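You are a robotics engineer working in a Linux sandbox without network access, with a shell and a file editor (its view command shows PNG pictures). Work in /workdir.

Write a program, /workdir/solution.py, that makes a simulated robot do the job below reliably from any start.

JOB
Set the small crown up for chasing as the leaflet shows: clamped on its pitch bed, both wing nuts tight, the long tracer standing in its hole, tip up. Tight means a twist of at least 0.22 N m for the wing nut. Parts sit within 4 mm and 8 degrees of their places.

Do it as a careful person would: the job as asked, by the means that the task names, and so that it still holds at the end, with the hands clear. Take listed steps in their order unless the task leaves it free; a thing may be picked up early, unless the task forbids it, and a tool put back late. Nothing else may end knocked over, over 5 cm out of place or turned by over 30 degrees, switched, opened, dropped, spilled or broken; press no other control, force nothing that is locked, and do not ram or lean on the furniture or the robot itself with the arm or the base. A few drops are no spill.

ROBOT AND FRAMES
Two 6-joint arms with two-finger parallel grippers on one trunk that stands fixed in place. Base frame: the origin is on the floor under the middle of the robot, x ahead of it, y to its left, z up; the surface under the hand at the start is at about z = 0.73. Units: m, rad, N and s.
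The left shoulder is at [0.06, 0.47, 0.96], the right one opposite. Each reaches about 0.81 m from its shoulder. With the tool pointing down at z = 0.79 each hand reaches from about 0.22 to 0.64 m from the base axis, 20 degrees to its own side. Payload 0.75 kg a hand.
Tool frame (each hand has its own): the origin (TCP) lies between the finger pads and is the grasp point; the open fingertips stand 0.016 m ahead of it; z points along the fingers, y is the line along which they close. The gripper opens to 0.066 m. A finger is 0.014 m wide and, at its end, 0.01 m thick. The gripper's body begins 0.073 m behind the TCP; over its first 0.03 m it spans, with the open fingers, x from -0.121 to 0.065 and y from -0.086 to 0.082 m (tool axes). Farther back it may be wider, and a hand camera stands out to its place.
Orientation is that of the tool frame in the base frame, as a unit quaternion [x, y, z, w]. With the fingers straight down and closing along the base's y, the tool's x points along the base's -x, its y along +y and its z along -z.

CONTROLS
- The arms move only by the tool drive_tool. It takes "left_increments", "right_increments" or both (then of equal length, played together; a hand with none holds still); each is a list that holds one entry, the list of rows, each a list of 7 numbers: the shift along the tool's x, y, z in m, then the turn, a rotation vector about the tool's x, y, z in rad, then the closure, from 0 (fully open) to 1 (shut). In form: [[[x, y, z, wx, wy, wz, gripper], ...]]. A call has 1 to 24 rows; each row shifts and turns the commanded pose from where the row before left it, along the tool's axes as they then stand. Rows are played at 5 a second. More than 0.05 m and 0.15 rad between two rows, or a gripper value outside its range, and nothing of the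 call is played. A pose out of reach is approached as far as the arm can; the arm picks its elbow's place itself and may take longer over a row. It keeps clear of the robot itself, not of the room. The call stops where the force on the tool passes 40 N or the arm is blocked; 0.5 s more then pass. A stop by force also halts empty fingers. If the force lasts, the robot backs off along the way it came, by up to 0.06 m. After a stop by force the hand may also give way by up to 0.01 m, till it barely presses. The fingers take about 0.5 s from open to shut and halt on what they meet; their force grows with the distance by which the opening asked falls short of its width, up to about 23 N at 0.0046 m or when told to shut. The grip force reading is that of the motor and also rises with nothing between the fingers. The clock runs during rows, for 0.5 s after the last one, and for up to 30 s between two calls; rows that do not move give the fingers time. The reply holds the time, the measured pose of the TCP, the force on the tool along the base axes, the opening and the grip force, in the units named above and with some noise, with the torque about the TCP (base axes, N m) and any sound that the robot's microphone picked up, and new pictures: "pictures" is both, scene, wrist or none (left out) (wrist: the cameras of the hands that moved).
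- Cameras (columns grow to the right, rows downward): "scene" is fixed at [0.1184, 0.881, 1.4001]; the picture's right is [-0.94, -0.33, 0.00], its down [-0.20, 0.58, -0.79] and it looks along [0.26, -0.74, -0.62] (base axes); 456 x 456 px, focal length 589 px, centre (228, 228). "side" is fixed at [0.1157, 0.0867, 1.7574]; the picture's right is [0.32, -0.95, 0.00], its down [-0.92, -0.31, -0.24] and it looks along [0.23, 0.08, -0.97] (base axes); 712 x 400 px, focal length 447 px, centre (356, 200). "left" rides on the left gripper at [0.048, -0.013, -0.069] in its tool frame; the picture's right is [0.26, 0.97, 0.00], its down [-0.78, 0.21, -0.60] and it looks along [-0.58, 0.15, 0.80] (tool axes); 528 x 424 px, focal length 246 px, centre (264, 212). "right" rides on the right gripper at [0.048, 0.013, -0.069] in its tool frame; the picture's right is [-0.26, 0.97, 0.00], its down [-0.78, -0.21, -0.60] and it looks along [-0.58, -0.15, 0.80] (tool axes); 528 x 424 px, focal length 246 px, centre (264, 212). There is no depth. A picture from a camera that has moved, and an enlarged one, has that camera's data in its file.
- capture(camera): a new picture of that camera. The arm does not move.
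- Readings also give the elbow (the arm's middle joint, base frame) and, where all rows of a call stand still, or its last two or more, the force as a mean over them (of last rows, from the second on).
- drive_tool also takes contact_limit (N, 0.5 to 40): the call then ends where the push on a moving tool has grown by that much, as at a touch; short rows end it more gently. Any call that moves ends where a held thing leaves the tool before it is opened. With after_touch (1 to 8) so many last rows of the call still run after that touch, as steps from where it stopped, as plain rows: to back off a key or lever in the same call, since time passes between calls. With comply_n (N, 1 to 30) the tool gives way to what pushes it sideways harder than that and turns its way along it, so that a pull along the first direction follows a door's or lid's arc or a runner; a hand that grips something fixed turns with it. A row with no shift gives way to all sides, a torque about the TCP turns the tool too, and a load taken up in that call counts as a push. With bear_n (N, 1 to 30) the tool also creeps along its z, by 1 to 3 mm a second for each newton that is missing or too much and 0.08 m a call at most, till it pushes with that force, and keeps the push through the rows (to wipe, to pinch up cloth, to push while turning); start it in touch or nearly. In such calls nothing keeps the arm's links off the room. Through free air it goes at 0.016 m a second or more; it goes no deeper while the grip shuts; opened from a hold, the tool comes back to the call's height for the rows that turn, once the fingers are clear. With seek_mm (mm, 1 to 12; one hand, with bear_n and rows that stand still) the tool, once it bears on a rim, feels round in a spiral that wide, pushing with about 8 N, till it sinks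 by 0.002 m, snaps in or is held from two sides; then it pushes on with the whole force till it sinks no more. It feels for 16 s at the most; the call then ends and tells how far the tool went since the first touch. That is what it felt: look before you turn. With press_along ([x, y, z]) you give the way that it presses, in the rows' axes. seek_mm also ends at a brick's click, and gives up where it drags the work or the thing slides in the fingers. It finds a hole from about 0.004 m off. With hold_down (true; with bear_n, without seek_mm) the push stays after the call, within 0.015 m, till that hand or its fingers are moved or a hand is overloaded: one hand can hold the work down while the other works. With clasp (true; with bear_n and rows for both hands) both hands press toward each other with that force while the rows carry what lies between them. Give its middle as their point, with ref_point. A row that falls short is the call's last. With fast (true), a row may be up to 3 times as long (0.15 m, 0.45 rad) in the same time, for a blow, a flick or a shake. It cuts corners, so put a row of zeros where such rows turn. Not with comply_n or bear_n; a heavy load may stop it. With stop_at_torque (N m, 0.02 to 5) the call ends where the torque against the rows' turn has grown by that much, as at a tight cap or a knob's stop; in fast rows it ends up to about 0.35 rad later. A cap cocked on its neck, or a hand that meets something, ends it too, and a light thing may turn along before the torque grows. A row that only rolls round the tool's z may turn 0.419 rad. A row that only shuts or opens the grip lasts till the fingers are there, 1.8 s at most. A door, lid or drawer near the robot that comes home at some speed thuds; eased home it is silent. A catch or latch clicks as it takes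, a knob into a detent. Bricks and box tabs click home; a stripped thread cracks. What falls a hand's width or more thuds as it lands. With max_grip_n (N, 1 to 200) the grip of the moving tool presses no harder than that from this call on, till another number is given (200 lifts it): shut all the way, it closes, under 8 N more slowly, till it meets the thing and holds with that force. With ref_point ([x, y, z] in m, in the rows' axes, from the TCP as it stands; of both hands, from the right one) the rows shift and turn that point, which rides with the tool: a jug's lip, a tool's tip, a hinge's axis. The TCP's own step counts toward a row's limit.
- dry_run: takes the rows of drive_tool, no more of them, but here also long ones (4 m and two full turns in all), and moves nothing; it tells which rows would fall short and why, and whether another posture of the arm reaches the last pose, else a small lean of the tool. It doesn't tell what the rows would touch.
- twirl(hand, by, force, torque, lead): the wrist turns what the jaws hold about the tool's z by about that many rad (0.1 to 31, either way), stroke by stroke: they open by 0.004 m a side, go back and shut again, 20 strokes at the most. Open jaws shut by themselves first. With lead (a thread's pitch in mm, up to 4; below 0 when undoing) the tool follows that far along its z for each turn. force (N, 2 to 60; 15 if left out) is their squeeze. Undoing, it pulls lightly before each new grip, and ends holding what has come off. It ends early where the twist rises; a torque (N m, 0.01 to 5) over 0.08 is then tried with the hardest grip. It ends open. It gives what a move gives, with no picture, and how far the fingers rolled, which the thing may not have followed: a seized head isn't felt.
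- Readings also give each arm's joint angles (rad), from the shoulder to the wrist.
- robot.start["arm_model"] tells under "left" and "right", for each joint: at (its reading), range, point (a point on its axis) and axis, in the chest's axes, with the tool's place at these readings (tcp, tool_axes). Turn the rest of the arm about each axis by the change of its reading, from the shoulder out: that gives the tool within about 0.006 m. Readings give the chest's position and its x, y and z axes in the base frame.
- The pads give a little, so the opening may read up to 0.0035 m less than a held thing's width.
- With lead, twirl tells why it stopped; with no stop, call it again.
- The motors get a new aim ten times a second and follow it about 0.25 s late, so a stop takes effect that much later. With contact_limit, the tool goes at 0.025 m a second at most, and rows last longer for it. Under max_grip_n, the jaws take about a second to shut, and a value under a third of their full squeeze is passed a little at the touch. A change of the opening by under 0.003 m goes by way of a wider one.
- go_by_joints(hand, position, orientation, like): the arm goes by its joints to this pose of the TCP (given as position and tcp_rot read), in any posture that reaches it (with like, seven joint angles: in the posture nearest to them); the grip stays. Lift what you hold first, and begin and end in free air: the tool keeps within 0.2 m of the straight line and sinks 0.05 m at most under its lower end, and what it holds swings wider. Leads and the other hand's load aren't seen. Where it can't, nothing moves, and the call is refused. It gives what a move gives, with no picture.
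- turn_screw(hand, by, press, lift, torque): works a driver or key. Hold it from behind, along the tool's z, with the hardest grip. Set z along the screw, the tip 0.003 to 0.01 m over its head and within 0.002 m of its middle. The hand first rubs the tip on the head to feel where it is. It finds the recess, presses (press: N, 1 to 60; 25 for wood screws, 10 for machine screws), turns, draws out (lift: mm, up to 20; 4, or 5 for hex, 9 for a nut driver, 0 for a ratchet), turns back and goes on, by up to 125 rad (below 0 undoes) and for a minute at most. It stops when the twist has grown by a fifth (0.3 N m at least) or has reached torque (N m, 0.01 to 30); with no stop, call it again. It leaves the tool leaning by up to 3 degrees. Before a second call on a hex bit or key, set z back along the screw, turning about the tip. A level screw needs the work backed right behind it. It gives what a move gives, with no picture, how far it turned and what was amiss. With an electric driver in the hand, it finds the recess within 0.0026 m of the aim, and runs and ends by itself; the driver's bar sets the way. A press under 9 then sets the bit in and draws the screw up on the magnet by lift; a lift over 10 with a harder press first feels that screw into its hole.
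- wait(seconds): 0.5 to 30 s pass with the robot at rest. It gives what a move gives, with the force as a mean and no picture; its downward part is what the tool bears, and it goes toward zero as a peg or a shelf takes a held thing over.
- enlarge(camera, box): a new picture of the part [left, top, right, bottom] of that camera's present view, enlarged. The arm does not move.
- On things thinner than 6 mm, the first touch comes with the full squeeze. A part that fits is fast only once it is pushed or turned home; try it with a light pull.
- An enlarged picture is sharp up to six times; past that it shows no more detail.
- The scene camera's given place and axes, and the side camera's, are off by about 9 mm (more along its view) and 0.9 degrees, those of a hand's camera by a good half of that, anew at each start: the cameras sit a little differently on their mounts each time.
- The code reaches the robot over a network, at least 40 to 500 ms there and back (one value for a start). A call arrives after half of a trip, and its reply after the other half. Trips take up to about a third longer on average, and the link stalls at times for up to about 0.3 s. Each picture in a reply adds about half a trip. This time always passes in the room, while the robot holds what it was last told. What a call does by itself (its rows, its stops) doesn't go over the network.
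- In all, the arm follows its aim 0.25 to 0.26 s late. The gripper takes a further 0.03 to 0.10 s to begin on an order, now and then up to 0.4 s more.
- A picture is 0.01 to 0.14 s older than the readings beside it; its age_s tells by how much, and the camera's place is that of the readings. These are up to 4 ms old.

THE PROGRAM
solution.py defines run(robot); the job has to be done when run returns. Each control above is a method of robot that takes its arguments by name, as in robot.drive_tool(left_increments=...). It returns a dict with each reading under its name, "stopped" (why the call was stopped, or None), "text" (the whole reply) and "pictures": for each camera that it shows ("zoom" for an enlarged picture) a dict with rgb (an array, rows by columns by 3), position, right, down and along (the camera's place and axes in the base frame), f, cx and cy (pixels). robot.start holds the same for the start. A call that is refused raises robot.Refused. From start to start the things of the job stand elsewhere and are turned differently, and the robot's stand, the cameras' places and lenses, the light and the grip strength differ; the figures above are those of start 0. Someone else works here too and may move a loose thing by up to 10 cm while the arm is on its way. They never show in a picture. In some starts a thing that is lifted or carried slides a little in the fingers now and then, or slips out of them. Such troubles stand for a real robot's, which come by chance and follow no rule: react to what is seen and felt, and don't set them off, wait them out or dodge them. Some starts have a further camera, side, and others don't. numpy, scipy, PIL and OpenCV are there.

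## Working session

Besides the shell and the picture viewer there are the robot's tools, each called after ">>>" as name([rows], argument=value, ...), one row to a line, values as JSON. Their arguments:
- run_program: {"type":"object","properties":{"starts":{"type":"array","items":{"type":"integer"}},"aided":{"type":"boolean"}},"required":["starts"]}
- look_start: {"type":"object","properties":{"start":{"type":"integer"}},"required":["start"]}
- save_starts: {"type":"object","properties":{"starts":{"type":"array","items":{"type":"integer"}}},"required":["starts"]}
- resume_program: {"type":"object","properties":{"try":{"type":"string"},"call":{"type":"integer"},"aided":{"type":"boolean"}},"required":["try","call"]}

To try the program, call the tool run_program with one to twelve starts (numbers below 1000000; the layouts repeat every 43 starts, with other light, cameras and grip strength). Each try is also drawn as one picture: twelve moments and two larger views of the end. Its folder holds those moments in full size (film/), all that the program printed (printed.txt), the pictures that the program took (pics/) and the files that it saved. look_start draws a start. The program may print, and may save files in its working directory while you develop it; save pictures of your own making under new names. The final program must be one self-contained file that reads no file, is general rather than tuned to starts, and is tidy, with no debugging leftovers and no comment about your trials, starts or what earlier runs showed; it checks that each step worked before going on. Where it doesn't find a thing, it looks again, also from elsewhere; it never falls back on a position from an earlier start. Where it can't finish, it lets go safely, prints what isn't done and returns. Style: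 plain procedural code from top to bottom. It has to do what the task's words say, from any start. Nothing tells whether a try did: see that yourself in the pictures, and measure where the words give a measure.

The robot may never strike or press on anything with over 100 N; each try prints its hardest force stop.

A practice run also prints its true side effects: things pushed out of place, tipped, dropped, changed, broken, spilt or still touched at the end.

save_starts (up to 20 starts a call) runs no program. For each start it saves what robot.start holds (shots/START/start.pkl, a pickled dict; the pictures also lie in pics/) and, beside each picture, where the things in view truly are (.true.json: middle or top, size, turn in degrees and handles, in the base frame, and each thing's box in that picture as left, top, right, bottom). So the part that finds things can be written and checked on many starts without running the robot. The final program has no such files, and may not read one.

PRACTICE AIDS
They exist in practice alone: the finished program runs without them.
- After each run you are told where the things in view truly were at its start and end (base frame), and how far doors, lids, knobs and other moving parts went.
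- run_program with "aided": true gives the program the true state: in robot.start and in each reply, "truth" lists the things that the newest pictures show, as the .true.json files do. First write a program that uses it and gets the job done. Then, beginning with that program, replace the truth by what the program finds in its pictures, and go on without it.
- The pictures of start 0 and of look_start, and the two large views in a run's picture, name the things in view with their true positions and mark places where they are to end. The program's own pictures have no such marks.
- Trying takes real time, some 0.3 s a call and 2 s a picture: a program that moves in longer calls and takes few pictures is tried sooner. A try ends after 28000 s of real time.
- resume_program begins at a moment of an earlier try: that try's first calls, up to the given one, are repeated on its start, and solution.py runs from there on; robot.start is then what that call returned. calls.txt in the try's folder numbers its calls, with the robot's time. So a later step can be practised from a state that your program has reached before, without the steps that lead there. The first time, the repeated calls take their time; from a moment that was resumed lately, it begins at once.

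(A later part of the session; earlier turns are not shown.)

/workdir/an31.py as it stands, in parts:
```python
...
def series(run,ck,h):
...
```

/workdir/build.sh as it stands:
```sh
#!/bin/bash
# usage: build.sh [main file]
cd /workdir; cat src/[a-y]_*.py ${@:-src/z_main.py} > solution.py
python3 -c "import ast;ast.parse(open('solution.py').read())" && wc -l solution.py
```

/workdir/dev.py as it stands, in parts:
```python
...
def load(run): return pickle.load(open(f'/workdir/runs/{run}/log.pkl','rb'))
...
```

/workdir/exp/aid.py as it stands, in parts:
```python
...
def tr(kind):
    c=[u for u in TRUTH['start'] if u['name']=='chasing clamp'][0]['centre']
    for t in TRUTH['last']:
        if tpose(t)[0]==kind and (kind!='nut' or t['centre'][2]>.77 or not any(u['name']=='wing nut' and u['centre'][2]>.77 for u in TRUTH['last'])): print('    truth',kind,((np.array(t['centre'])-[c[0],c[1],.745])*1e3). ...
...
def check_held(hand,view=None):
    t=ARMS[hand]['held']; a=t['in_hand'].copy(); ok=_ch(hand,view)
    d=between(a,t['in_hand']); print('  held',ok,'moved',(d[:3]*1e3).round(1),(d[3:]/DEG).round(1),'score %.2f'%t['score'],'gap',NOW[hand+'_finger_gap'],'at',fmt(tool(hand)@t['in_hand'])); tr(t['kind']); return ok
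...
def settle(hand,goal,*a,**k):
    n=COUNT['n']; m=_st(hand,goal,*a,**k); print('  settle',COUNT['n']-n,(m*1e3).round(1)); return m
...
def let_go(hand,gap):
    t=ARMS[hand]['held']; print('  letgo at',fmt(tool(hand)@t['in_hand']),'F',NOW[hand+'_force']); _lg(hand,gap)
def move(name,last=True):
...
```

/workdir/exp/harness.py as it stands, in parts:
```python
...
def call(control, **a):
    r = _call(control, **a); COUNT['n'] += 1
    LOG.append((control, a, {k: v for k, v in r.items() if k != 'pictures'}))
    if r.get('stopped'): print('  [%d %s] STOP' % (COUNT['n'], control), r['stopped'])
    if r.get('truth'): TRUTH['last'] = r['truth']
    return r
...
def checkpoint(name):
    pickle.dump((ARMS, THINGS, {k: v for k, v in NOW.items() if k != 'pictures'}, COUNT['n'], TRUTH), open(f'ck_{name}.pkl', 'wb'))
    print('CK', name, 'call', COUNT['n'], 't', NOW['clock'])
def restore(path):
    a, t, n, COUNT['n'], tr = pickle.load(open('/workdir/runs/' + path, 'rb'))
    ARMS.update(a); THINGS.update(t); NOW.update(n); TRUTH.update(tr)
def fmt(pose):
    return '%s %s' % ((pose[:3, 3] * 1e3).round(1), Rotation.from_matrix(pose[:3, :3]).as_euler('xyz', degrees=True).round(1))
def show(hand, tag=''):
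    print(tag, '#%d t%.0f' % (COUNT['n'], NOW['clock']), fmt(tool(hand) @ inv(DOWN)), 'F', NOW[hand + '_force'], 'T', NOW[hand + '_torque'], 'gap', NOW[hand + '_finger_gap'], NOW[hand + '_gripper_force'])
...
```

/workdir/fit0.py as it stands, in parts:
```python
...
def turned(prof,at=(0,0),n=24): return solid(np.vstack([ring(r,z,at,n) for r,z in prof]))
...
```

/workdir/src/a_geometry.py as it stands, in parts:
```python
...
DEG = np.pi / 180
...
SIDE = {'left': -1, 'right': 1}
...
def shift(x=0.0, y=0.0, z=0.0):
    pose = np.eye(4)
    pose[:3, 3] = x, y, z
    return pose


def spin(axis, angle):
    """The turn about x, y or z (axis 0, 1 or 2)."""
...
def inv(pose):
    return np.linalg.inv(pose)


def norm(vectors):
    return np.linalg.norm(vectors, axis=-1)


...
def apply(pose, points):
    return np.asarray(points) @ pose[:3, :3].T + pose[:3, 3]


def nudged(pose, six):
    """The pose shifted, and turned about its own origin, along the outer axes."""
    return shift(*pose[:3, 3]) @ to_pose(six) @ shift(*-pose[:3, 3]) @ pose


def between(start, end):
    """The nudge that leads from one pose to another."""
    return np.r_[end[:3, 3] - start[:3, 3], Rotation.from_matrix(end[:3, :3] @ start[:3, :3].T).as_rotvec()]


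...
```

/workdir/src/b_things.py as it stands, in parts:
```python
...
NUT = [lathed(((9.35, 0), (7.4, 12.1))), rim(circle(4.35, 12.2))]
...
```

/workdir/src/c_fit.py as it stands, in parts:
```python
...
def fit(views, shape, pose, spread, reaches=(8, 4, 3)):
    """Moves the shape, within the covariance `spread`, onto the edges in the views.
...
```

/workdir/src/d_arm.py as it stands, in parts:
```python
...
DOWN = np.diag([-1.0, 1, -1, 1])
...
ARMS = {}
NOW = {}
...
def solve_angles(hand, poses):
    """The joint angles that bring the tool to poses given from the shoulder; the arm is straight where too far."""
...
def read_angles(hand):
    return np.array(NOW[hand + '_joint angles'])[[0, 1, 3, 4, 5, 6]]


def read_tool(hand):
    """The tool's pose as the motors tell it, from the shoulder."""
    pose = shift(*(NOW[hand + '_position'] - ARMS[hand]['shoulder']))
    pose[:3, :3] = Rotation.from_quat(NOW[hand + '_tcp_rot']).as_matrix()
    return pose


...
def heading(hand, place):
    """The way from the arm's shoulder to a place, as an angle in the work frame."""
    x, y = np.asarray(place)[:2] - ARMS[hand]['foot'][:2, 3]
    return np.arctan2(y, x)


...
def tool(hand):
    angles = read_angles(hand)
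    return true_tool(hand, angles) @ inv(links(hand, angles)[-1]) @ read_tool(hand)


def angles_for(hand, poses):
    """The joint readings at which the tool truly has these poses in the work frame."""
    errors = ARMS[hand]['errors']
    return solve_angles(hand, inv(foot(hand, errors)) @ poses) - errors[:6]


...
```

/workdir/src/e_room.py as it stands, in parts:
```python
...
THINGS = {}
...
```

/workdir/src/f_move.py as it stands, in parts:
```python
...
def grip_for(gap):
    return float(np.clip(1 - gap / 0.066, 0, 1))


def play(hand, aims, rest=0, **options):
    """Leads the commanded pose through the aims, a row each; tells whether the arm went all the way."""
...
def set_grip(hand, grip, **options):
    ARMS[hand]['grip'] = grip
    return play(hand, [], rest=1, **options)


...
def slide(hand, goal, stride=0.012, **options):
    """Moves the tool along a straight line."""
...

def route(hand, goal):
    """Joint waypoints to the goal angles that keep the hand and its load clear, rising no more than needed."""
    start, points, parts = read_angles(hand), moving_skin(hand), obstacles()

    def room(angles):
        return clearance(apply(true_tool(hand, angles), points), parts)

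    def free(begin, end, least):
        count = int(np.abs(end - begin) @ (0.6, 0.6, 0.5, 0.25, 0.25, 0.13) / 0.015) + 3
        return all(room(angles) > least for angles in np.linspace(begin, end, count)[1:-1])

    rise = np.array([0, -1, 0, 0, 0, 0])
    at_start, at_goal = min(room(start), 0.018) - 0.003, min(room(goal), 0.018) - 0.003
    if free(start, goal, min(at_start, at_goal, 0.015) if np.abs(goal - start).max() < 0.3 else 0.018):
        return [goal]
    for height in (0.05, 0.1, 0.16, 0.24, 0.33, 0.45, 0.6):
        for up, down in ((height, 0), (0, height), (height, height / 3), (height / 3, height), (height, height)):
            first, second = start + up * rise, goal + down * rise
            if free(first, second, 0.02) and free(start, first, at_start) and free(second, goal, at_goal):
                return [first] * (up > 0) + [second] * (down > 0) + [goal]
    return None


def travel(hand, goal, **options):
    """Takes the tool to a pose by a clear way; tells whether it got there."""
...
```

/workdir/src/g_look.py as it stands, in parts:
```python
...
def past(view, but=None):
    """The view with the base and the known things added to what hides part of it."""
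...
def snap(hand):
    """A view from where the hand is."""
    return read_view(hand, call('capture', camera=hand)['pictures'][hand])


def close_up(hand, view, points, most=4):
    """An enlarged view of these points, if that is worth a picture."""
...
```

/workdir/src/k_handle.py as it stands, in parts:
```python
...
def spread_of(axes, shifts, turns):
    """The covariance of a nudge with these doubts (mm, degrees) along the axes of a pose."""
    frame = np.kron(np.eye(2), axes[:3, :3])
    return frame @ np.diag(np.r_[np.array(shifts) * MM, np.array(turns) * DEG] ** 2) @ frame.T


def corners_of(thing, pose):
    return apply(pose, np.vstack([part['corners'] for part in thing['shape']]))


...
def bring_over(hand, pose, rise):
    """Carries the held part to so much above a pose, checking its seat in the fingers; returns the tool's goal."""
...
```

```bash
cd /workdir; cat runs/024_start42/printed.txt | head -72
```

```text
joints cmd [0. 0. 0.] pos [ -0.7  -1.5 -17.7] rot [-5. 32.  1.] F [16.7 -0.4  2.1] q [1008  787  780    2 1627 -291] lead [  1. -33.   2.   6.  -1.   2.]
joints cmd [ 0.4 -0.   0. ] pos [ -0.8  -1.5 -17.7] rot [-5. 32.  1.] F [16.2 -1.3  1.5] q [1008  787  782    2 1627 -291] lead [  1. -31.  -5.   6.   1.   2.]
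joints cmd [ 0.8 -0.   0. ] pos [ -0.9  -1.5 -17.7] rot [-5. 32.  1.] F [15.2 -1.6  2. ] q [1008  787  782    2 1627 -291] lead [  1. -28.  -9.   6.   3.   2.]
joints cmd [ 1.2 -0.   0. ] pos [ -0.9  -1.4 -17.7] rot [-5. 32.  1.] F [14.2 -0.3  2.3] q [1008  787  782    2 1627 -291] lead [  1. -26. -13.   6.   5.   2.]
joints cmd [1.6 0.  0. ] pos [ -1.2  -1.4 -17.6] rot [-6. 35.  1.] F [-1.7  0.6 -2.1] q [1008  787  782    2 1628 -291] lead [  1. -24. -18.   6.   6.   2.]
joints cmd [ 2. -0.  0.] pos [ -1.2  -1.4 -17.4] rot [-6. 35.  1.] F [-2.5  0.1 -2.5] q [1008  787  780    2 1628 -291] lead [  1. -21. -20.   6.   8.   2.]
joints cmd [2.4 0.  0. ] pos [ -1.2  -1.3 -17.2] rot [-6. 35.  1.] F [-9.4 -0.1 -4. ] q [1008  787  780    2 1630 -291] lead [  1. -19. -25.   6.   8.   2.]
joints cmd [2.8 0.  0. ] pos [ -1.1  -1.2 -16.9] rot [-6. 35.  1.] F [-8.4 -0.2 -3.8] q [1008  787  780    2 1630 -291] lead [  1. -16. -29.   6.  11.   2.]
joints cmd [3.2 0.  0. ] pos [ -0.5  -1.  -14.2] rot [-4. 30.  1.] F [-14.5  -0.2  -3.6] q [1008  787  768    2 1637 -291] lead [  1. -14. -22.   6.   6.   2.]
joints cmd [3.6 0.  0. ] pos [ -0.4  -1.  -14. ] rot [-6. 30.  1.] F [-14.6  -0.5  -3.3] q [1008  787  768    2 1637 -291] lead [  1. -11. -27.   6.   8.   2.]
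joints cmd [ 4. -0.  0.] pos [ -0.2  -1.  -13.9] rot [-6. 30.  1.] F [-13.6   0.1  -3.2] q [1008  787  766    2 1637 -291] lead [  1.  -9. -29.   6.  10.   2.]
joints cmd [4.4 0.  0. ] pos [  0.9  -1.3 -10.4] rot [-5. 26.  1.] F [-18.2  -0.4  -4.4] q [1008  789  754    2 1646 -291] lead [  1.  -8. -22.   6.   3.   2.]
joints cmd [ 4.8 -0.   0. ] pos [  1.   -1.3 -10.4] rot [-4. 23.  1.] F [-17.5   0.1  -2.8] q [1008  789  754    2 1646 -291] lead [  1.  -5. -27.   6.   5.   2.]
joints cmd [ 5.2 -0.   0. ] pos [  1.8  -1.1 -10.8] rot [-5. 26.  1.] F [-18.8  -0.1  -3.8] q [1010  796  744    2 1649 -291] lead [ -1. -10. -22.   6.   4.   2.]
joints cmd [ 5.6 -0.   0. ] pos [  1.8  -1.1 -10.7] rot [-5. 26.  1.] F [-16.3   0.2  -2.4] q [1010  796  744    2 1649 -291] lead [ -1.  -7. -26.   6.   7.   2.]
joints cmd [6. 0. 0.] pos [  1.9  -1.1 -10.3] rot [-4. 25.  1.] F [-18.8   0.1  -4.6] q [1010  796  742    2 1651 -291] lead [ -1.  -5. -29.   6.   7.   2.]
joints cmd [ 5.6 -0.   0. ] pos [  2.   -1.  -10.3] rot [-4. 25.  1.] F [-18.4   0.4  -2.6] q [1010  796  740    2 1651 -290] lead [ -1.  -7. -22.   6.   5.   1.]
joints cmd [ 5.2 -0.   0. ] pos [  2.2  -1.3 -10.4] rot [-4. 25.  1.] F [-16.5  -0.9  -2.8] q [1010  796  740    2 1651 -290] lead [ -1. -10. -18.   6.   2.   1.]
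joints cmd [ 4.8 -0.   0. ] pos [  2.4  -1.2 -10.5] rot [-5. 21.  1.] F [-4.3 -0.2  0.5] q [1010  796  740    2 1649 -290] lead [ -1. -12. -13.   6.   2.   1.]
joints cmd [4.4 0.  0. ] pos [  2.5  -1.2 -10.5] rot [-5. 21.  1.] F [-3.4  1.4  0.3] q [1010  796  740    2 1649 -290] lead [ -1. -15.  -8.   6.   0.   1.]
joints cmd [ 4. -0.  0.] pos [  3.2  -1.  -10.8] rot [-6. 19.  1.] F [9.1 0.1 2.8] q [1010  796  742    2 1644 -290] lead [ -1. -18.  -5.   6.   3.   1.]
joints cmd [3.6 0.  0. ] pos [  3.   -1.  -11.1] rot [-6. 19.  1.] F [ 9.8 -0.4  3. ] q [1010  796  744    2 1644 -290] lead [ -1. -20.  -3.   6.   1.   1.]
joints cmd [3.2 0.  0. ] pos [  2.4  -1.2 -12.3] rot [-4. 23.  1.] F [11.1 -0.4  4.1] q [1010  796  749    2 1642 -290] lead [ -1. -23.  -3.   6.   1.   1.]
joints cmd [2.8 0.  0. ] pos [  2.2  -0.9 -13. ] rot [-4. 23.  1.] F [11.  -0.3  3.4] q [1010  796  750    2 1641 -290] lead [ -1. -25.   1.   6.  -0.   1.]
joints cmd [2.4 0.  0. ] pos [  1.2  -1.  -14.9] rot [-7. 28.  1.] F [12.5  0.   3.1] q [1010  794  759    2 1637 -290] lead [ -1. -26.  -4.   6.   1.   1.]
joints cmd [ 2. -0.  0.] pos [  0.8  -1.  -16.6] rot [-4. 30.  1.] F [15.  -0.3  2.2] q [1010  794  764    2 1634 -290] lead [ -1. -28.  -4.   6.   2.   1.]
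joints cmd [1.6 0.  0. ] pos [  0.7  -1.  -16.6] rot [-4. 30.  1.] F [15.2 -0.2  3.8] q [1010  794  764    2 1634 -290] lead [ -1. -31.   0.   6.   0.   1.]
joints cmd [ 1.2 -0.   0. ] pos [  0.1  -0.9 -18.4] rot [-5. 32.  1.] F [17.1 -0.   2.1] q [1010  794  771    2 1630 -290] lead [ -1. -33.  -2.   6.   2.   1.]
joints cmd [ 0.8 -0.   0. ] pos [ -0.   -1.  -18.4] rot [-5. 32.  1.] F [15.9 -0.6  2. ] q [1010  792  773    2 1630 -290] lead [ -1. -33.   0.   6.   0.   1.]
joints cmd [ 0.4 -0.   0. ] pos [ -0.8  -1.2 -21. ] rot [-5. 38.  1.] F [19.6 -0.8  1.7] q [1010  792  784    2 1625 -290] lead [ -1. -36.  -7.   6.   3.   1.]
wiggle 0.03 cmd [0. 0. 0.] pos [ -2.3  -0.4 -20.7] rot [-4. 42. -4.] F [12.1  0.2 -0.8] q [1010  792  784    5 1632 -284] lead [ -1. -38.  -2.   3.  -6.  -5.]
wiggle 0.03 cmd [ 0.4 -0.   0. ] pos [ -1.9  -0.4 -20.6] rot [-2. 42. -8.] F [14.5  0.7  0.9] q [1010  792  784    5 1630 -281] lead [ -1. -36.  -7.   3.  -2.  -8.]
wiggle 0.03 cmd [ 0.8 -0.   0. ] pos [ -1.7  -0.4 -20.4] rot [-1. 39. -9.] F [14.1 -0.1 -0.1] q [1010  791  784    5 1628 -279] lead [ -1. -32. -11.   3.   2. -10.]
wiggle 0.03 cmd [ 1.2 -0.   0. ] pos [ -2.4  -0.4 -20. ] rot [ -3.  44. -11.] F [-9.6  0.3 -5.1] q [1010  792  782    5 1634 -279] lead [ -1. -31. -13.   3.  -2. -10.]
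wiggle 0.03 cmd [1.6 0.  0. ] pos [ -2.2  -0.2 -18.7] rot [-3. 44. -8.] F [-9.7  0.4 -3.6] q [1010  792  777    5 1637 -281] lead [ -1. -29. -13.   3.  -3.  -8.]
wiggle 0.03 cmd [ 2. -0.  0.] pos [ -1.7  -0.2 -18.2] rot [-2. 42. -8.] F [-5.5 -0.3 -3.1] q [1010  791  775    5 1637 -281] lead [ -1. -25. -15.   3.  -1.  -8.]
wiggle 0.03 cmd [2.4 0.  0. ] pos [ -1.4  -0.2 -17.7] rot [-4. 40. -7.] F [-6.6 -0.4 -2.9] q [1010  791  775    5 1635 -284] lead [ -1. -23. -20.   3.   3.  -5.]
wiggle 0.03 cmd [2.8 0.  0. ] pos [ -0.5  -0.1 -13.5] rot [-2. 35. -7.] F [-5.7 -0.4  0.1] q [1010  792  759    5 1646 -283] lead [ -1. -21.  -8.   3.  -5.  -6.]
wiggle 0.03 cmd [3.2 0.  0. ] pos [ -0.3  -0.2 -13.4] rot [-2. 35. -7.] F [-4.4 -0.1 -1.2] q [1010  792  759    5 1646 -283] lead [ -1. -19. -13.   3.  -3.  -6.]
wiggle 0.03 cmd [3.6 0.  0. ] pos [ -0.   -0.2 -13.2] rot [-3. 31. -7.] F [-5.7  0.2 -0.4] q [1010  792  757    5 1646 -283] lead [ -1. -16. -16.   3.  -1.  -6.]
wiggle 0.03 cmd [ 4. -0.  0.] pos [  0.8  -0.1 -10.9] rot [-3. 31. -2.] F [-18.8   0.8  -4. ] q [1010  794  745    5 1655 -286] lead [ -1. -16.  -8.   3.  -8.  -3.]
wiggle 0.03 cmd [4.4 0.  0. ] pos [  3.3  -0.3 -10.2] rot [-2. 18. -5.] F [ 8.6 -0.3  3.7] q [1010  796  742    5 1644 -284] lead [ -1. -15. -10.   3.   5.  -5.]
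wiggle 0.03 cmd [ 4.8 -0.   0. ] pos [  1.9  -0.4 -10.2] rot [-3. 27. -9.] F [-7.8  0.1 -1.5] q [1010  796  740    5 1653 -281] lead [ -1. -12. -13.   3.  -2.  -8.]
wiggle 0.03 cmd [ 5.2 -0.   0. ] pos [  2.2  -0.4 -10.2] rot [-3. 27. -7.] F [-18.3   0.2  -3.4] q [1010  799  735    5 1656 -283] lead [ -1. -13. -13.   3.  -3.  -6.]
wiggle 0.03 cmd [ 5.6 -0.   0. ] pos [  2.5  -0.  -10.2] rot [-3. 27. -9.] F [-18.6   0.5  -3.8] q [1010  803  728    5 1660 -279] lead [ -1. -14. -10.   3.  -4. -10.]
wiggle 0.03 cmd [6. 0. 0.] pos [  2.9  -0.2 -11.2] rot [-2. 29. -9.] F [-19.2  -1.1  -3.1] q [1010  806  726    5 1660 -279] lead [ -1. -15. -13.   3.  -2. -10.]
wiggle 0.03 cmd [ 5.6 -0.   0. ] pos [  2.9  -0.2 -11.2] rot [-2. 29. -9.] F [-8.5  0.1 -1.7] q [1010  806  726    5 1660 -281] lead [ -1. -17.  -8.   3.  -4.  -8.]
wiggle 0.03 cmd [ 5.2 -0.   0. ] pos [  3.   -0.2 -11.2] rot [-2. 29. -9.] F [-7.9  0.6 -0.1] q [1010  806  726    5 1660 -281] lead [ -1. -20.  -4.   3.  -7.  -8.]
wiggle 0.03 cmd [ 4.8 -0.   0. ] pos [  4.2  -0.1 -11.5] rot [-2. 22. -5.] F [9.6 0.2 2.3] q [1010  805  726    5 1653 -284] lead [ -1. -21.   1.   3.  -2.  -5.]
wiggle 0.03 cmd [4.4 0.  0. ] pos [  3.5  -0.2 -14.6] rot [-4. 25. -2.] F [11.9  0.7  2. ] q [1010  805  738    5 1644 -286] lead [ -1. -24.  -6.   3.   5.  -3.]
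wiggle 0.03 cmd [ 4. -0.  0.] pos [  2.8  -0.2 -14.7] rot [-2. 29. -9.] F [8.  0.8 0.9] q [1010  805  740    5 1648 -283] lead [ -1. -27.  -3.   3.  -1.  -6.]
wiggle 0.03 cmd [3.6 0.  0. ] pos [  2.2  -0.2 -16.1] rot [-3. 31. -7.] F [15.8 -0.2  2.2] q [1010  805  745    5 1646 -284] lead [ -1. -29.  -4.   3.  -1.  -5.]
wiggle 0.03 cmd [3.2 0.  0. ] pos [  2.3  -0.2 -16.3] rot [-3. 31. -7.] F [14.8  0.3  1.9] q [1010  805  745    5 1644 -283] lead [ -1. -32.   1.   3.  -1.  -6.]
wiggle 0.03 cmd [2.8 0.  0. ] pos [  0.6  -0.2 -19.3] rot [-2. 40. -9.] F [ 5.  -0.3 -1. ] q [1010  803  757    5 1641 -279] lead [ -1. -32.  -6.   3.  -0. -10.]
wiggle 0.03 cmd [2.4 0.  0. ] pos [  0.5  -0.2 -20.5] rot [-2. 40. -9.] F [14.6  0.6  0.3] q [1010  803  763    5 1635 -279] lead [ -1. -35.  -8.   3.   3. -10.]
wiggle 0.03 cmd [ 2. -0.  0.] pos [ -0.3  -0.1 -21.7] rot [-2. 40. -9.] F [20.7  0.5  1.2] q [1010  799  773    5 1630 -279] lead [ -1. -33. -13.   3.   6. -10.]
wiggle 0.03 cmd [1.6 0.  0. ] pos [ -2.2  -0.1 -21.3] rot [-3. 49. -8.] F [ 8.6  0.3 -0.6] q [1010  799  771    5 1641 -281] lead [ -1. -36.  -7.   3.  -7.  -8.]
wiggle 0.03 cmd [ 1.2 -0.   0. ] pos [ -0.9  -0.2 -22.1] rot [-2. 40. -7.] F [20.5  1.3  1. ] q [1010  794  782    5 1625 -283] lead [ -1. -33. -13.   3.   7.  -6.]
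wiggle 0.03 cmd [ 0.8 -0.   0. ] pos [ -1.8  -0.1 -21.8] rot [-3. 44. -7.] F [13.3 -0.1  1. ] q [1010  794  782    5 1630 -283] lead [ -1. -35.  -9.   3.   0.  -6.]
wiggle 0.03 cmd [ 0.4 -0.   0. ] pos [ -1.5  -0.1 -21.6] rot [-4. 42. -7.] F [13.9  0.4  0.2] q [1010  794  782    5 1628 -283] lead [ -1. -38.  -5.   3.   0.  -6.]
wiggle 0.10 cmd [0. 0. 0.] pos [ -1.6   0.5 -22.2] rot [ 1. 38. -4.] F [19.7  0.6  1.6] q [1010  791  789    9 1621 -284] lead [ -1. -37.  -7.  -1.   5.  -5.]
wiggle 0.10 cmd [ 0.4 -0.   0. ] pos [ -2.9   0.2 -21.4] rot [-1. 48. -7.] F [-1.7 -0.6 -3.4] q [1010  792  787    7 1632 -283] lead [ -1. -36. -10.   1.  -4.  -6.]
wiggle 0.10 cmd [ 0.8 -0.   0. ] pos [ -2.5  -0.  -19. ] rot [-2. 46. -7.] F [-1.3  0.  -2.4] q [1010  791  778    5 1639 -283] lead [ -1. -32.  -5.   3.  -9.  -6.]
wiggle 0.10 cmd [ 1.2 -0.   0. ] pos [ -1.4  -0.3 -18.9] rot [-5. 38. -7.] F [ 4.3  0.7 -1.2] q [1010  791  778    5 1632 -284] lead [ -1. -30.  -9.   3.   0.  -5.]
wiggle 0.10 cmd [1.6 0.  0. ] pos [ -0.6   0.7 -16.6] rot [ 3. 36. -4.] F [ 5.2  0.1 -1. ] q [1010  791  770    9 1635 -286] lead [ -1. -28.  -6.  -1.  -1.  -3.]
wiggle 0.10 cmd [ 2. -0.  0.] pos [ -0.4   0.3 -16.5] rot [-0. 34. -7.] F [ 2.4  0.7 -0.3] q [1010  791  770    7 1635 -284] lead [ -1. -25. -10.   1.   1.  -5.]
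wiggle 0.10 cmd [2.4 0.  0. ] pos [ -0.2  -0.  -16.2] rot [-1. 33. -7.] F [ 2.5 -0.4 -0.1] q [1010  791  770    5 1634 -284] lead [ -1. -23. -15.   3.   4.  -5.]
wiggle 0.10 cmd [2.8 0.  0. ] pos [ -0.3  -0.3 -15.7] rot [-5. 34. -9.] F [-13.4  -0.3  -3. ] q [1010  791  768    5 1637 -283] lead [ -1. -20. -17.   3.   4.  -6.]
wiggle 0.10 cmd [3.2 0.  0. ] pos [  0.3   0.5 -12.3] rot [ 1. 32. -7.] F [-16.8  -0.1  -3.6] q [1010  792  754    9 1648 -283] lead [ -1. -19.  -8.  -1.  -5.  -6.]
wiggle 0.10 cmd [3.6 0.  0. ] pos [  2.4   0.4 -10.8] rot [ 2. 23. -5.] F [3.8 0.2 2.3] q [1010  792  749    9 1644 -284] lead [ -1. -16.  -8.  -1.   1.  -5.]
wiggle 0.10 cmd [ 4. -0.  0.] pos [  2.8   0.3 -10.8] rot [ 1. 19. -5.] F [ 0.5 -0.6  1.3] q [1010  792  749    9 1642 -284] lead [ -1. -14. -12.  -1.   5.  -5.]
wiggle 0.10 cmd [4.4 0.  0. ] pos [  3.3   0.3 -10.7] rot [ 1. 19. -7.] F [2.3 0.4 0.8] q [1010  798  738    7 1646 -283] lead [ -1. -17.  -6.   1.   3.  -6.]
```

```bash
cd /workdir; cat > exp/e13.py <<'EOF'
def resync(h):
    aim = ARMS[h]['aim']
    call('go_by_joints', hand=h, position=(aim[:3, 3] + ARMS[h]['shoulder']).tolist(), orientation=Rotation.from_matrix(aim[:3, :3]).as_quat().tolist(), like=NOW[h + '_joint angles'])
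def push(h, six, rest=0):
    R = (read_tool(h) @ inv(tool(h)))[:3, :3]
    return play(h, [nudged(ARMS[h]['aim'], np.r_[R @ six[:3], R @ six[3:]])], rest=rest)
def main(robot):
    restore('012_start42/ck_bar.pkl'); h = 'right'
    resync(h)
    G = (shift(-.068, .046, .19) @ spin(2, 1.3) @ DOWN, shift(.068, .046, .19) @ spin(2, .8) @ spin(1, -.35) @ DOWN, shift(0, -.2, .1) @ spin(2, .3) @ DOWN, shift(0, -.085, .12) @ spin(2, .7) @ spin(1, -.8) @ DOWN)
    for mode in (0, 1, 2):
      for goal in G:
        travel(h, shift(z=.045) @ goal)
        out = []
        def rec():
            e = between(goal, tool(h)); out.append('%4.1f %4.1f %4.1f' % tuple(e[:3] * 1e3)); return e
        slide(h, shift(z=.021) @ goal, .008, rest=1); e = rec()
        for z in np.arange(.018, -.001, -.003):
            if mode == 0: slide(h, shift(z=z) @ goal)
            elif mode == 1: push(h, np.r_[-.7 * e[:2], -.003, -.5 * e[3:]])
            else: push(h, np.r_[-.7 * e[:2], -.003, 0, 0, 0])
            e = rec()
        print(mode, ' | '.join(out), 'rot', (e[3:] * 1e3).round(), 'trim', (ARMS[h]['trim'] * 1e3).round())
EOF
./build.sh exp/harness.py exp/aid.py exp/e13.py
```

```text
1177 solution.py
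```

>>> resume_program(try="012_start42", call=122, aided=true)

```text
start 42: the program ran to its end; ended at 340 s after 105 calls; force stops 0; side effects: none; picture: runs/025_start42/film.png
truly, at the start (base frame, m): pitch bed middle [0.489, 0.282, 0.76], turned -31.0 degrees; small pitch-filled crown middle [0.377, 0.197, 0.78], turned 0.0 degrees; clamp bar middle [0.437, -0.238, 0.761], turned -90.0 degrees; long tracer middle [0.55, -0.333, 0.764], turned -90.0 degrees; wing nut middle [0.504, -0.415, 0.756], turned -112.0 degrees; wing nut middle [0.613, -0.181, 0.756], turned 146.0 degrees; chasing clamp middle [0.417, -0.048, 0.807], turned -90.0 degrees; grey work board middle [0.452, -0.048, 0.747], turned -90.0 degrees
truly, at the end (base frame, m): pitch bed middle [0.418, -0.024, 0.784], turned -90.0 degrees; small pitch-filled crown middle [0.418, -0.029, 0.815], turned 0.0 degrees; clamp bar middle [0.417, -0.002, 0.852], turned -90.0 degrees; long tracer middle [0.55, -0.333, 0.764], turned -90.0 degrees; wing nut middle [0.504, -0.415, 0.756], turned -112.0 degrees; wing nut middle [0.613, -0.181, 0.756], turned 146.0 degrees; chasing clamp middle [0.417, -0.048, 0.807], turned -90.0 degrees; grey work board middle [0.452, -0.048, 0.747], turned -90.0 degrees; blue name plate middle [0.417, 0.455, 0.766], turned -90.0 degrees; red name plate middle [0.465, 0.455, 0.766], turned -90.0 degrees; plate block middle [0.465, 0.455, 0.74], turned -90.0 degrees; yellow name plate middle [0.513, 0.455, 0.766], turned -90.0 degrees; leaflet middle [0.77, -0.046, 0.863], turned -93.0 degrees; blue checked cloth middle [0.504, 0.631, 0.747]; divider middle [0.665, 0.428, 0.768], turned -90.0 degrees
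0 -0.8 -0.2 15.9 | -0.9 -0.2 18.0 | -1.4  0.2 13.9 |  0.5 -0.9  9.8 |  0.2  0.1  9.1 |  1.5  0.9  6.5 | -0.9  0.6  3.7 | -0.7  0.2  0.3 rot [3. 1. 7.] trim [ -1. -14. -10.   1.   4.   1.]
0  0.0 -1.9 18.8 |  2.0  0.9 19.4 | -0.1 -0.2 15.6 |  0.2  0.6 14.3 | -0.1  0.5 10.9 | -1.0  0.3  8.1 | -0.9  0.3  1.8 | -0.4  0.1 -0.6 rot [-1. -1.  2.] trim [ -0. -14. -20.   1.   7.   1.]
0 -0.5 -0.9 23.3 |  0.3  0.2 18.5 | -1.1  0.1 13.9 |  0.3  1.5 12.2 | -0.7  0.9  9.7 |  0.5 -0.4  6.2 | -1.0 -1.2  2.6 |  0.1  0.4 -0.6 rot [ 1. -4.  8.] trim [  1.  -9. -13.  -1.   7.   1.]
0  6.5 -10.9 20.0 |  8.3 -8.8 20.0 |  8.7 -7.6 17.2 |  9.1 -5.4 14.6 |  9.1 -4.6 13.2 |  8.1 -2.6 11.6 |  6.9 -2.3  8.5 |  6.4 -1.9  3.6 rot [  3. -33. -23.] trim [  1. -10. -11. -21.   8.  18.]
1 -1.0 -0.3 18.4 | -0.7  0.2 14.7 |  0.0  0.5 14.6 |  0.4 -0.4  9.0 |  1.3 -1.5  8.6 |  1.3 -2.0  5.6 |  0.1 -1.1  5.8 |  0.9  0.5  5.2 rot [ 8. -2.  1.] trim [ -1. -11. -13.  -8.   4.   4.]
1  1.1 -2.3 20.6 |  1.7 -0.4 17.8 |  1.3  0.7 10.4 |  0.9  0.1  4.3 | -0.4 -1.0 -4.6 | -0.0 -0.6 -7.0 | -0.3 -0.2 -10.2 | -0.2 -0.1 -12.6 rot [ 1. -0.  0.] trim [ -1. -10. -18.  -3.   4.   3.]
1  1.2  0.5 23.5 |  0.4 -0.3 20.8 |  0.3 -0.3 16.4 | -0.1 -0.6 14.0 | -0.3 -0.2  9.8 |  0.3 -0.1  8.2 |  0.1 -0.4  5.8 |  0.2 -0.2  2.4 rot [ 2. -2.  2.] trim [ -1.  -9. -14.  -2.   6.   2.]
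1  8.1 -9.3 21.4 |  2.6 -4.7 18.5 | -0.8 -1.2 15.1 | -2.1  0.8 12.0 | -2.1  0.5  7.9 | -1.7 -0.3  3.4 | -0.2 -1.2 -1.1 |  0.1 -1.6 -4.4 rot [-9.  6. -2.] trim [ -2.  -9. -11. -13.   6.   9.]
2 -0.4  0.8 19.3 | -0.8  0.5 15.4 | -0.7  0.3 12.8 | -1.0  0.0  9.7 | -1.1  0.1  8.0 | -1.1 -0.5  3.9 |  0.0 -0.7  1.9 |  0.0 -0.6 -0.0 rot [-2.  0. -0.] trim [ -2. -12.  -8.  -4.   2.   5.]
2  1.3 -2.6 19.8 |  2.0 -2.2 18.2 |  2.9 -1.4 15.8 |  0.7 -0.3  9.8 |  0.6  0.8  8.0 | -0.5 -0.1  0.6 | -0.7 -0.1 -4.2 | -1.3 -0.4 -9.8 rot [-13.   4. -11.] trim [ -1. -11. -15.  -1.   5.   5.]
2  1.2  1.1 23.4 | -0.1  0.7 20.7 | -0.6  0.2 17.2 | -1.0  0.2 14.6 | -0.7  0.4 11.8 | -0.4  0.5  8.9 |  0.1  0.7  6.1 | -0.9  0.1  3.4 rot [ 6. -9. -6.] trim [  1.  -9. -16.  -2.   9.   5.]
2  8.4 -9.7 22.0 |  2.1 -2.6 18.3 |  0.4 -0.7 16.1 |  0.4 -0.7 11.5 | -0.3 -0.8  8.8 | -0.5 -0.7  5.1 | -1.4 -1.1  1.9 | -1.7 -0.9 -3.9 rot [-46.  -9. -46.] trim [  0.  -9. -14.   1.   8.  -1.]
```

```bash
cd /workdir; cat runs/025_start42/printed.txt | head -72
```

```text
0 -0.8 -0.2 15.9 | -0.9 -0.2 18.0 | -1.4  0.2 13.9 |  0.5 -0.9  9.8 |  0.2  0.1  9.1 |  1.5  0.9  6.5 | -0.9  0.6  3.7 | -0.7  0.2  0.3 rot [3. 1. 7.] trim [ -1. -14. -10.   1.   4.   1.]
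0  0.0 -1.9 18.8 |  2.0  0.9 19.4 | -0.1 -0.2 15.6 |  0.2  0.6 14.3 | -0.1  0.5 10.9 | -1.0  0.3  8.1 | -0.9  0.3  1.8 | -0.4  0.1 -0.6 rot [-1. -1.  2.] trim [ -0. -14. -20.   1.   7.   1.]
0 -0.5 -0.9 23.3 |  0.3  0.2 18.5 | -1.1  0.1 13.9 |  0.3  1.5 12.2 | -0.7  0.9  9.7 |  0.5 -0.4  6.2 | -1.0 -1.2  2.6 |  0.1  0.4 -0.6 rot [ 1. -4.  8.] trim [  1.  -9. -13.  -1.   7.   1.]
0  6.5 -10.9 20.0 |  8.3 -8.8 20.0 |  8.7 -7.6 17.2 |  9.1 -5.4 14.6 |  9.1 -4.6 13.2 |  8.1 -2.6 11.6 |  6.9 -2.3  8.5 |  6.4 -1.9  3.6 rot [  3. -33. -23.] trim [  1. -10. -11. -21.   8.  18.]
1 -1.0 -0.3 18.4 | -0.7  0.2 14.7 |  0.0  0.5 14.6 |  0.4 -0.4  9.0 |  1.3 -1.5  8.6 |  1.3 -2.0  5.6 |  0.1 -1.1  5.8 |  0.9  0.5  5.2 rot [ 8. -2.  1.] trim [ -1. -11. -13.  -8.   4.   4.]
1  1.1 -2.3 20.6 |  1.7 -0.4 17.8 |  1.3  0.7 10.4 |  0.9  0.1  4.3 | -0.4 -1.0 -4.6 | -0.0 -0.6 -7.0 | -0.3 -0.2 -10.2 | -0.2 -0.1 -12.6 rot [ 1. -0.  0.] trim [ -1. -10. -18.  -3.   4.   3.]
1  1.2  0.5 23.5 |  0.4 -0.3 20.8 |  0.3 -0.3 16.4 | -0.1 -0.6 14.0 | -0.3 -0.2  9.8 |  0.3 -0.1  8.2 |  0.1 -0.4  5.8 |  0.2 -0.2  2.4 rot [ 2. -2.  2.] trim [ -1.  -9. -14.  -2.   6.   2.]
1  8.1 -9.3 21.4 |  2.6 -4.7 18.5 | -0.8 -1.2 15.1 | -2.1  0.8 12.0 | -2.1  0.5  7.9 | -1.7 -0.3  3.4 | -0.2 -1.2 -1.1 |  0.1 -1.6 -4.4 rot [-9.  6. -2.] trim [ -2.  -9. -11. -13.   6.   9.]
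2 -0.4  0.8 19.3 | -0.8  0.5 15.4 | -0.7  0.3 12.8 | -1.0  0.0  9.7 | -1.1  0.1  8.0 | -1.1 -0.5  3.9 |  0.0 -0.7  1.9 |  0.0 -0.6 -0.0 rot [-2.  0. -0.] trim [ -2. -12.  -8.  -4.   2.   5.]
2  1.3 -2.6 19.8 |  2.0 -2.2 18.2 |  2.9 -1.4 15.8 |  0.7 -0.3  9.8 |  0.6  0.8  8.0 | -0.5 -0.1  0.6 | -0.7 -0.1 -4.2 | -1.3 -0.4 -9.8 rot [-13.   4. -11.] trim [ -1. -11. -15.  -1.   5.   5.]
2  1.2  1.1 23.4 | -0.1  0.7 20.7 | -0.6  0.2 17.2 | -1.0  0.2 14.6 | -0.7  0.4 11.8 | -0.4  0.5  8.9 |  0.1  0.7  6.1 | -0.9  0.1  3.4 rot [ 6. -9. -6.] trim [  1.  -9. -16.  -2.   9.   5.]
2  8.4 -9.7 22.0 |  2.1 -2.6 18.3 |  0.4 -0.7 16.1 |  0.4 -0.7 11.5 | -0.3 -0.8  8.8 | -0.5 -0.7  5.1 | -1.4 -1.1  1.9 | -1.7 -0.9 -3.9 rot [-46.  -9. -46.] trim [  0.  -9. -14.   1.   8.  -1.]
```

```bash
cd /workdir; cat > an32.py <<'EOF'
from an31 import *
S=series('025_start42','012_start42/ck_bar.pkl','right')
np.set_printoptions(precision=2,suppress=True,linewidth=220)
L,V=load('025_start42')
for k in range(24,40):
    a,b=S[k-1],S[k]; r=L[k][2]
    print(k,int(b[1]),'q',b[3:9],'dq',((b[3:9]-a[3:9])*1e3).round(),'lead',((b[9:15]-b[3:9])*1e3).round(),r['right_force'],r['right_torque'],r['right_joint angles'][2])
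print(L[30][2]['text'][-400:])
EOF
python3 an32.py
```

```text
24 1 q [0.55 0.4  1.73 0.   1.05 0.25] dq [-5.  7.  1.  3. -8. -0.] lead [  0.  30.  -2. -13.   5.   4.] [1.0, 2.5, 3.8] [-0.11, 0.07, -0.02] 0.0
25 1 q [0.55 0.41 1.73 0.   1.05 0.25] dq [0. 8. 1. 0. 2. 0.] lead [ 11.  29.  -2. -20.  -3.   4.] [-0.2, -0.2, 4.1] [-0.06, 0.09, -0.1] 0.0
26 1 q [ 0.55  0.42  1.74 -0.    1.03  0.24] dq [  3.   4.   6.  -3. -22.  -5.] lead [  9.  30.  -5. -19.   3.  10.] [2.8, 1.4, 2.8] [-0.05, 0.08, -0.05] 0.0
27 22 q [ 0.76  0.27  2.07 -1.3   0.15  1.35] dq [  215.  -151.   331. -1294.  -877.  1103.] lead [  8.  29.  -1. -39.   5.  32.] [-1.9, -1.6, 0.5] [0.08, 0.03, -0.02] 0.0
28 2 q [ 0.77  0.27  2.07 -1.55  0.15  1.6 ] dq [   2.    6.    2. -254.   -2.  250.] lead [ 7. 31.  0.  1.  6. -6.] [1.7, 0.0, 1.6] [-0.01, -0.05, 0.02] 0.0
29 2 q [ 0.77  0.28  2.07 -1.74  0.15  1.79] dq [   1.    9.    3. -187.    1.  191.] lead [ 5. 30.  1. -6.  4. -3.] [1.1, 0.1, 2.1] [-0.04, -0.01, 0.03] 0.0
30 2 q [ 0.77  0.29  2.07 -1.97  0.14  2.01] dq [  -2.   10.    2. -227.   -5.  222.] lead [  1.  27.   2.  34.   9. -40.] [0.7, 0.4, 2.4] [-0.03, -0.05, 0.02] 0.0
31 2 q [ 0.77  0.3   2.07 -2.08  0.15  2.12] dq [  -0.    5.    2. -117.    2.  113.] lead [ 1. 26.  2.  2.  6. -4.] [0.5, 0.1, 3.0] [0.01, -0.03, -0.02] 0.0
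32 2 q [ 0.76  0.3   2.08 -2.25  0.14  2.29] dq [  -0.    5.    3. -163.   -1.  168.] lead [  1.  28.   2.  23.   7. -27.] [1.4, 0.7, 1.9] [-0.02, -0.11, -0.05] 0.0
33 2 q [ 0.76  0.31  2.08 -2.37  0.15  2.42] dq [   0.    6.    6. -126.    6.  129.] lead [  2.  31.  -2.  42.   0. -48.] [1.6, -0.5, 2.7] [-0.02, 0.15, 0.1] 0.0
34 1 q [ 0.77  0.32  2.08 -2.37  0.15  2.42] dq [ 1. 12. -3.  2. -1. -1.] lead [  0.  29. -13. -43.   1.  34.] [-5.9, -3.9, 2.5] [-0.01, -0.14, -0.03] 0.0
35 24 q [ 0.95  0.72  0.89 -0.57  1.45  0.35] dq [  187.   397. -1195.  1804.  1301. -2068.] lead [  5.  27. -18.   2.  -2.  -9.] [-9.2, -13.8, -3.7] [0.0, -0.12, -0.03] 0.0
36 8 q [ 1.01  0.83  0.54 -0.02  1.83 -0.27] dq [  57.  114. -349.  541.  375. -621.] lead [  2.  27. -16.   8.   2. -11.] [-9.1, -14.1, -4.2] [0.01, -0.09, -0.1] 0.0
37 4 q [ 1.01  0.8   0.67  0.    1.72 -0.29] dq [  -4.  -26.  133.   25. -108.  -24.] lead [ -3.  -3.   1.   6.  -5. -11.] [11.4, 19.5, 2.9] [-0.14, 0.0, -0.1] 0.0
38 1 q [ 1.01  0.79  0.71  0.    1.68 -0.29] dq [ -0. -13.  37.   0. -34.  -0.] lead [ -3.   4. -14.   4.  10. -11.] [10.4, 18.4, 3.4] [-0.09, 0.05, -0.08] 0.0
39 1 q [ 1.01  0.79  0.7   0.    1.68 -0.29] dq [-1.  1. -1.  1. -2.  2.] lead [ -2.   2.  -0.   2.   2. -12.] [9.1, 15.1, 2.3] [-0.09, 0.06, -0.1] 0.0
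3, 0.395]
right_force: [0.7, 0.4, 2.4]
right_torque: [-0.03, -0.05, 0.02]
right_finger_gap: 0.0299
right_gripper_force: 0.0
right_joint angles: [0.766, 0.293, 0.0, 2.07, -1.948, 0.143, 1.993]
right_elbow: [0.1656, -0.3706, 1.23]
right joints allow a turn about the tool's z of: [1.047, -5.061]
chest position: [-0.0001, -0.0001, 0.9602]
chest axes: [[1.0, 0.0, 0.0], [0.0, 1.0, 0.0], [0.0, 0.0, 1.0]]
```

```bash
cd /workdir
python3 - <<'EOF'
import re
p='/workdir/src/f_move.py'; s=open(p).read()
s=s.replace('''def route(hand, goal):''','''def push(hand, six, rest=0):
    """Nudges the commanded pose along the work frame's axes."""
    axes = np.kron(np.eye(2), (read_tool(hand) @ inv(tool(hand)))[:3, :3])
    return play(hand, [nudged(ARMS[hand]['aim'], axes @ six)], rest=rest)


def lower(hand, goal, point, press=0.0):
    """Sinks to a pose in short steps that keep a point over its place; returns how far the point stays short of it.

    It ends there, or once the command has gone `press` deeper than the tool has followed.
    """
    behind_by = 0.0
    for _ in range(20):
        miss = apply(goal, point) - apply(tool(hand), point)
        if miss[2] > -0.0008 or behind_by > press + 0.004:
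            break
        step, height = np.clip(-miss[2], 0.0015, 0.003), apply(tool(hand), point)[2]
        if not push(hand, np.r_[0.7 * miss[:2], -step, 0.5 * between(tool(hand), goal)[3:]]):
            break
        sunk = height - apply(tool(hand), point)[2]
        behind_by = behind_by + step - sunk if sunk < 0.4 * step else 0.0
    return apply(goal, point) - apply(tool(hand), point)


def roll(hand, angle, step=0.41, **options):
    """Turns the wrist alone, till its joint is commanded to this angle about the tool's z."""
    aim = ARMS[hand]['aim']
    by = angle - SIDE[hand] * solve_angles(hand, aim)[5]
    count = int(abs(by) / step) + 1
    return play(hand, [aim @ spin(2, by * (k + 1) / count) for k in range(count)], **options)


def route(hand, goal):''')
open(p,'w').write(s)
EOF
cat >> exp/aid.py <<'EOF'
def held_pose(hand): return tool(hand) @ ARMS[hand]['held']['in_hand']
def resync(h):
    aim = ARMS[h]['aim']
    call('go_by_joints', hand=h, position=(aim[:3, 3] + ARMS[h]['shoulder']).tolist(), orientation=Rotation.from_matrix(aim[:3, :3]).as_quat().tolist(), like=NOW[h + '_joint angles'])
_lo=lower
def lower(hand,goal,point,*a,**k):
    n=COUNT['n']; tr_=[]
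    global push
    p0=push
    def p1(h,six,rest=0):
        r=p0(h,six,rest); tr_.append('%.1f %.1f %.1f'%tuple((apply(tool(h),point)-apply(goal,point))*1e3)); return r
    push=p1; m=_lo(hand,goal,point,*a,**k); push=p0
    print('  lower',' | '.join(tr_),'F',NOW[hand+'_force']); return m
def twist(hand): return float(np.array(NOW[hand + '_torque']) @ read_tool(hand)[:3, 2])
def yaw_of(pose): return np.arctan2(pose[1, 0], pose[0, 0])
EOF
cat > exp/e10.py <<'EOF'
def start_nut(hand, pose):
    nut = ARMS[hand]['held']
    for attempt in range(4):
        goal = pose @ inv(nut['in_hand'])
        point = nut['in_hand'][:3, 3]
        lower(hand, shift(z=-.003) @ goal, point, 0.001)
        check_held(hand)
        miss = held_pose(hand)[:3, 3] - pose[:3, 3]
        if norm(miss[:2]) < 0.001 and miss[2] < 0.0024:
            return True
        slide(hand, shift(z=0.022) @ goal, 0.006, rest=1)
        check_held(hand)
        slide(hand, shift(z=0.014) @ pose @ inv(nut['in_hand']), 0.006, rest=1)
    return False
def see_nut(hand, nut, yaw=None):
    view = snap(hand)
    near = close_up(hand, view, corners_of(nut, nut['pose']))
    sp = spread_of(np.eye(4), (1, 1, 1.5), (1, 1, 12))
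    res = [fit([past(near, nut)], NUT, nut['pose'] @ spin(2, a * DEG), sp, (16, 8, 4, 3)) for a in (-30, -15, 0, 15, 30)]
    pose, sc, _ = max(res, key=lambda r: r[1])
    nut['pose'] = pose
    print('   nut', fmt(pose), 'score %.2f' % sc); tr('nut')
def wrist_pose(hand, place):
    out = heading(hand, place)
    for lean in np.arange(0, 31, 2) * DEG:
        tips = max(place[2] + .007, .118 + .027 * np.sin(lean))
        pose = shift(*place[:2], tips + .005) @ spin(2, out) @ spin(1, -lean) @ DOWN @ shift(z=-0.011)
        if angles_for(hand, pose)[2] > 0.62:
            pose = pose @ spin(2, SIDE[hand] * (read_angles(hand)[5] - angles_for(hand, pose)[5]))
            print('lean', lean / DEG, angles_for(hand, pose))
            return pose
def do_nut(name):
    p = move(name, last=False); h = p['hand']; nut = THINGS[name]
    pose = p['pose'].copy(); pose[2, 3] = .122
    bring_over(h, pose, .012)
    if not start_nut(h, pose): return
    let_go(h, 0.054)
    see_nut(h, nut)
    stud = pose[:2, 3]
    settle(h, wrist_pose(h, (*stud, .122)), .0015, 3, (0, 0, .011))
    q5 = SIDE[h] * read_angles(h)[5]
    start = (q5 + yaw_of(tool(h)) - yaw_of(nut['pose']) + 2.85) % np.pi - 2.85
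    roll(h, start, rest=1); show(h, 'start')
    checkpoint(name + 'on')
    for k in range(18):
        set_grip(h, grip_for(0.023))
        t0 = twist(h)
        slow = k >= 9
        if slow:
            for a in np.arange(start + .6, 2.91, .15):
                roll(h, a); print('     ', 'cmd %.2f q5 %.3f' % (a, SIDE[h] * read_angles(h)[5]), 'tw %.2f' % twist(h), NOW[h + '_force'], NOW[h + '_finger_gap'], (apply(tool(h), (0, 0, .011)) * 1e3).round(1), NOW.get('sound', '')) if abs(twist(h)) > .2 else roll(h, a) if 0 else None
                if abs(twist(h)) > .6: break
            went = abs(twist(h)) <= .6
        else:
            went = roll(h, 2.9, stop_at_torque=.3)
        print('stroke', k, went, 'tw %.2f -> %.2f' % (t0, twist(h)), NOW[h + '_force'], NOW[h + '_finger_gap'], (apply(tool(h), (0, 0, .011)) * 1e3).round(1))
        if not went: print(NOW['text'][-600:])
        yaw = yaw_of(tool(h)) + 43 * DEG
        nut['pose'] = shift(*nut['pose'][:3, 3]) @ spin(2, yaw)
        set_grip(h, grip_for(0.054))
        start = -1.0
        roll(h, start)
        if k % 3 == 0 or not went or slow:
            print('   expect yaw %.0f' % (yaw / DEG)); see_nut(h, nut)
            settle(h, wrist_pose(h, (*stud, nut['pose'][2, 3])), .002, 2, (0, 0, .011))
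        if k == 8: checkpoint(name + 'near')
        if not went: break
    slide(h, shift(z=.04) @ tool(h), rest=1)
    checkpoint(name)
def main(robot):
    restore('012_start42/ck_bar.pkl')
    resync('right')
    do_nut('nut2')
    do_nut('nut1')
EOF
./build.sh exp/harness.py exp/aid.py exp/e10.py
```

```text
1275 solution.py
```

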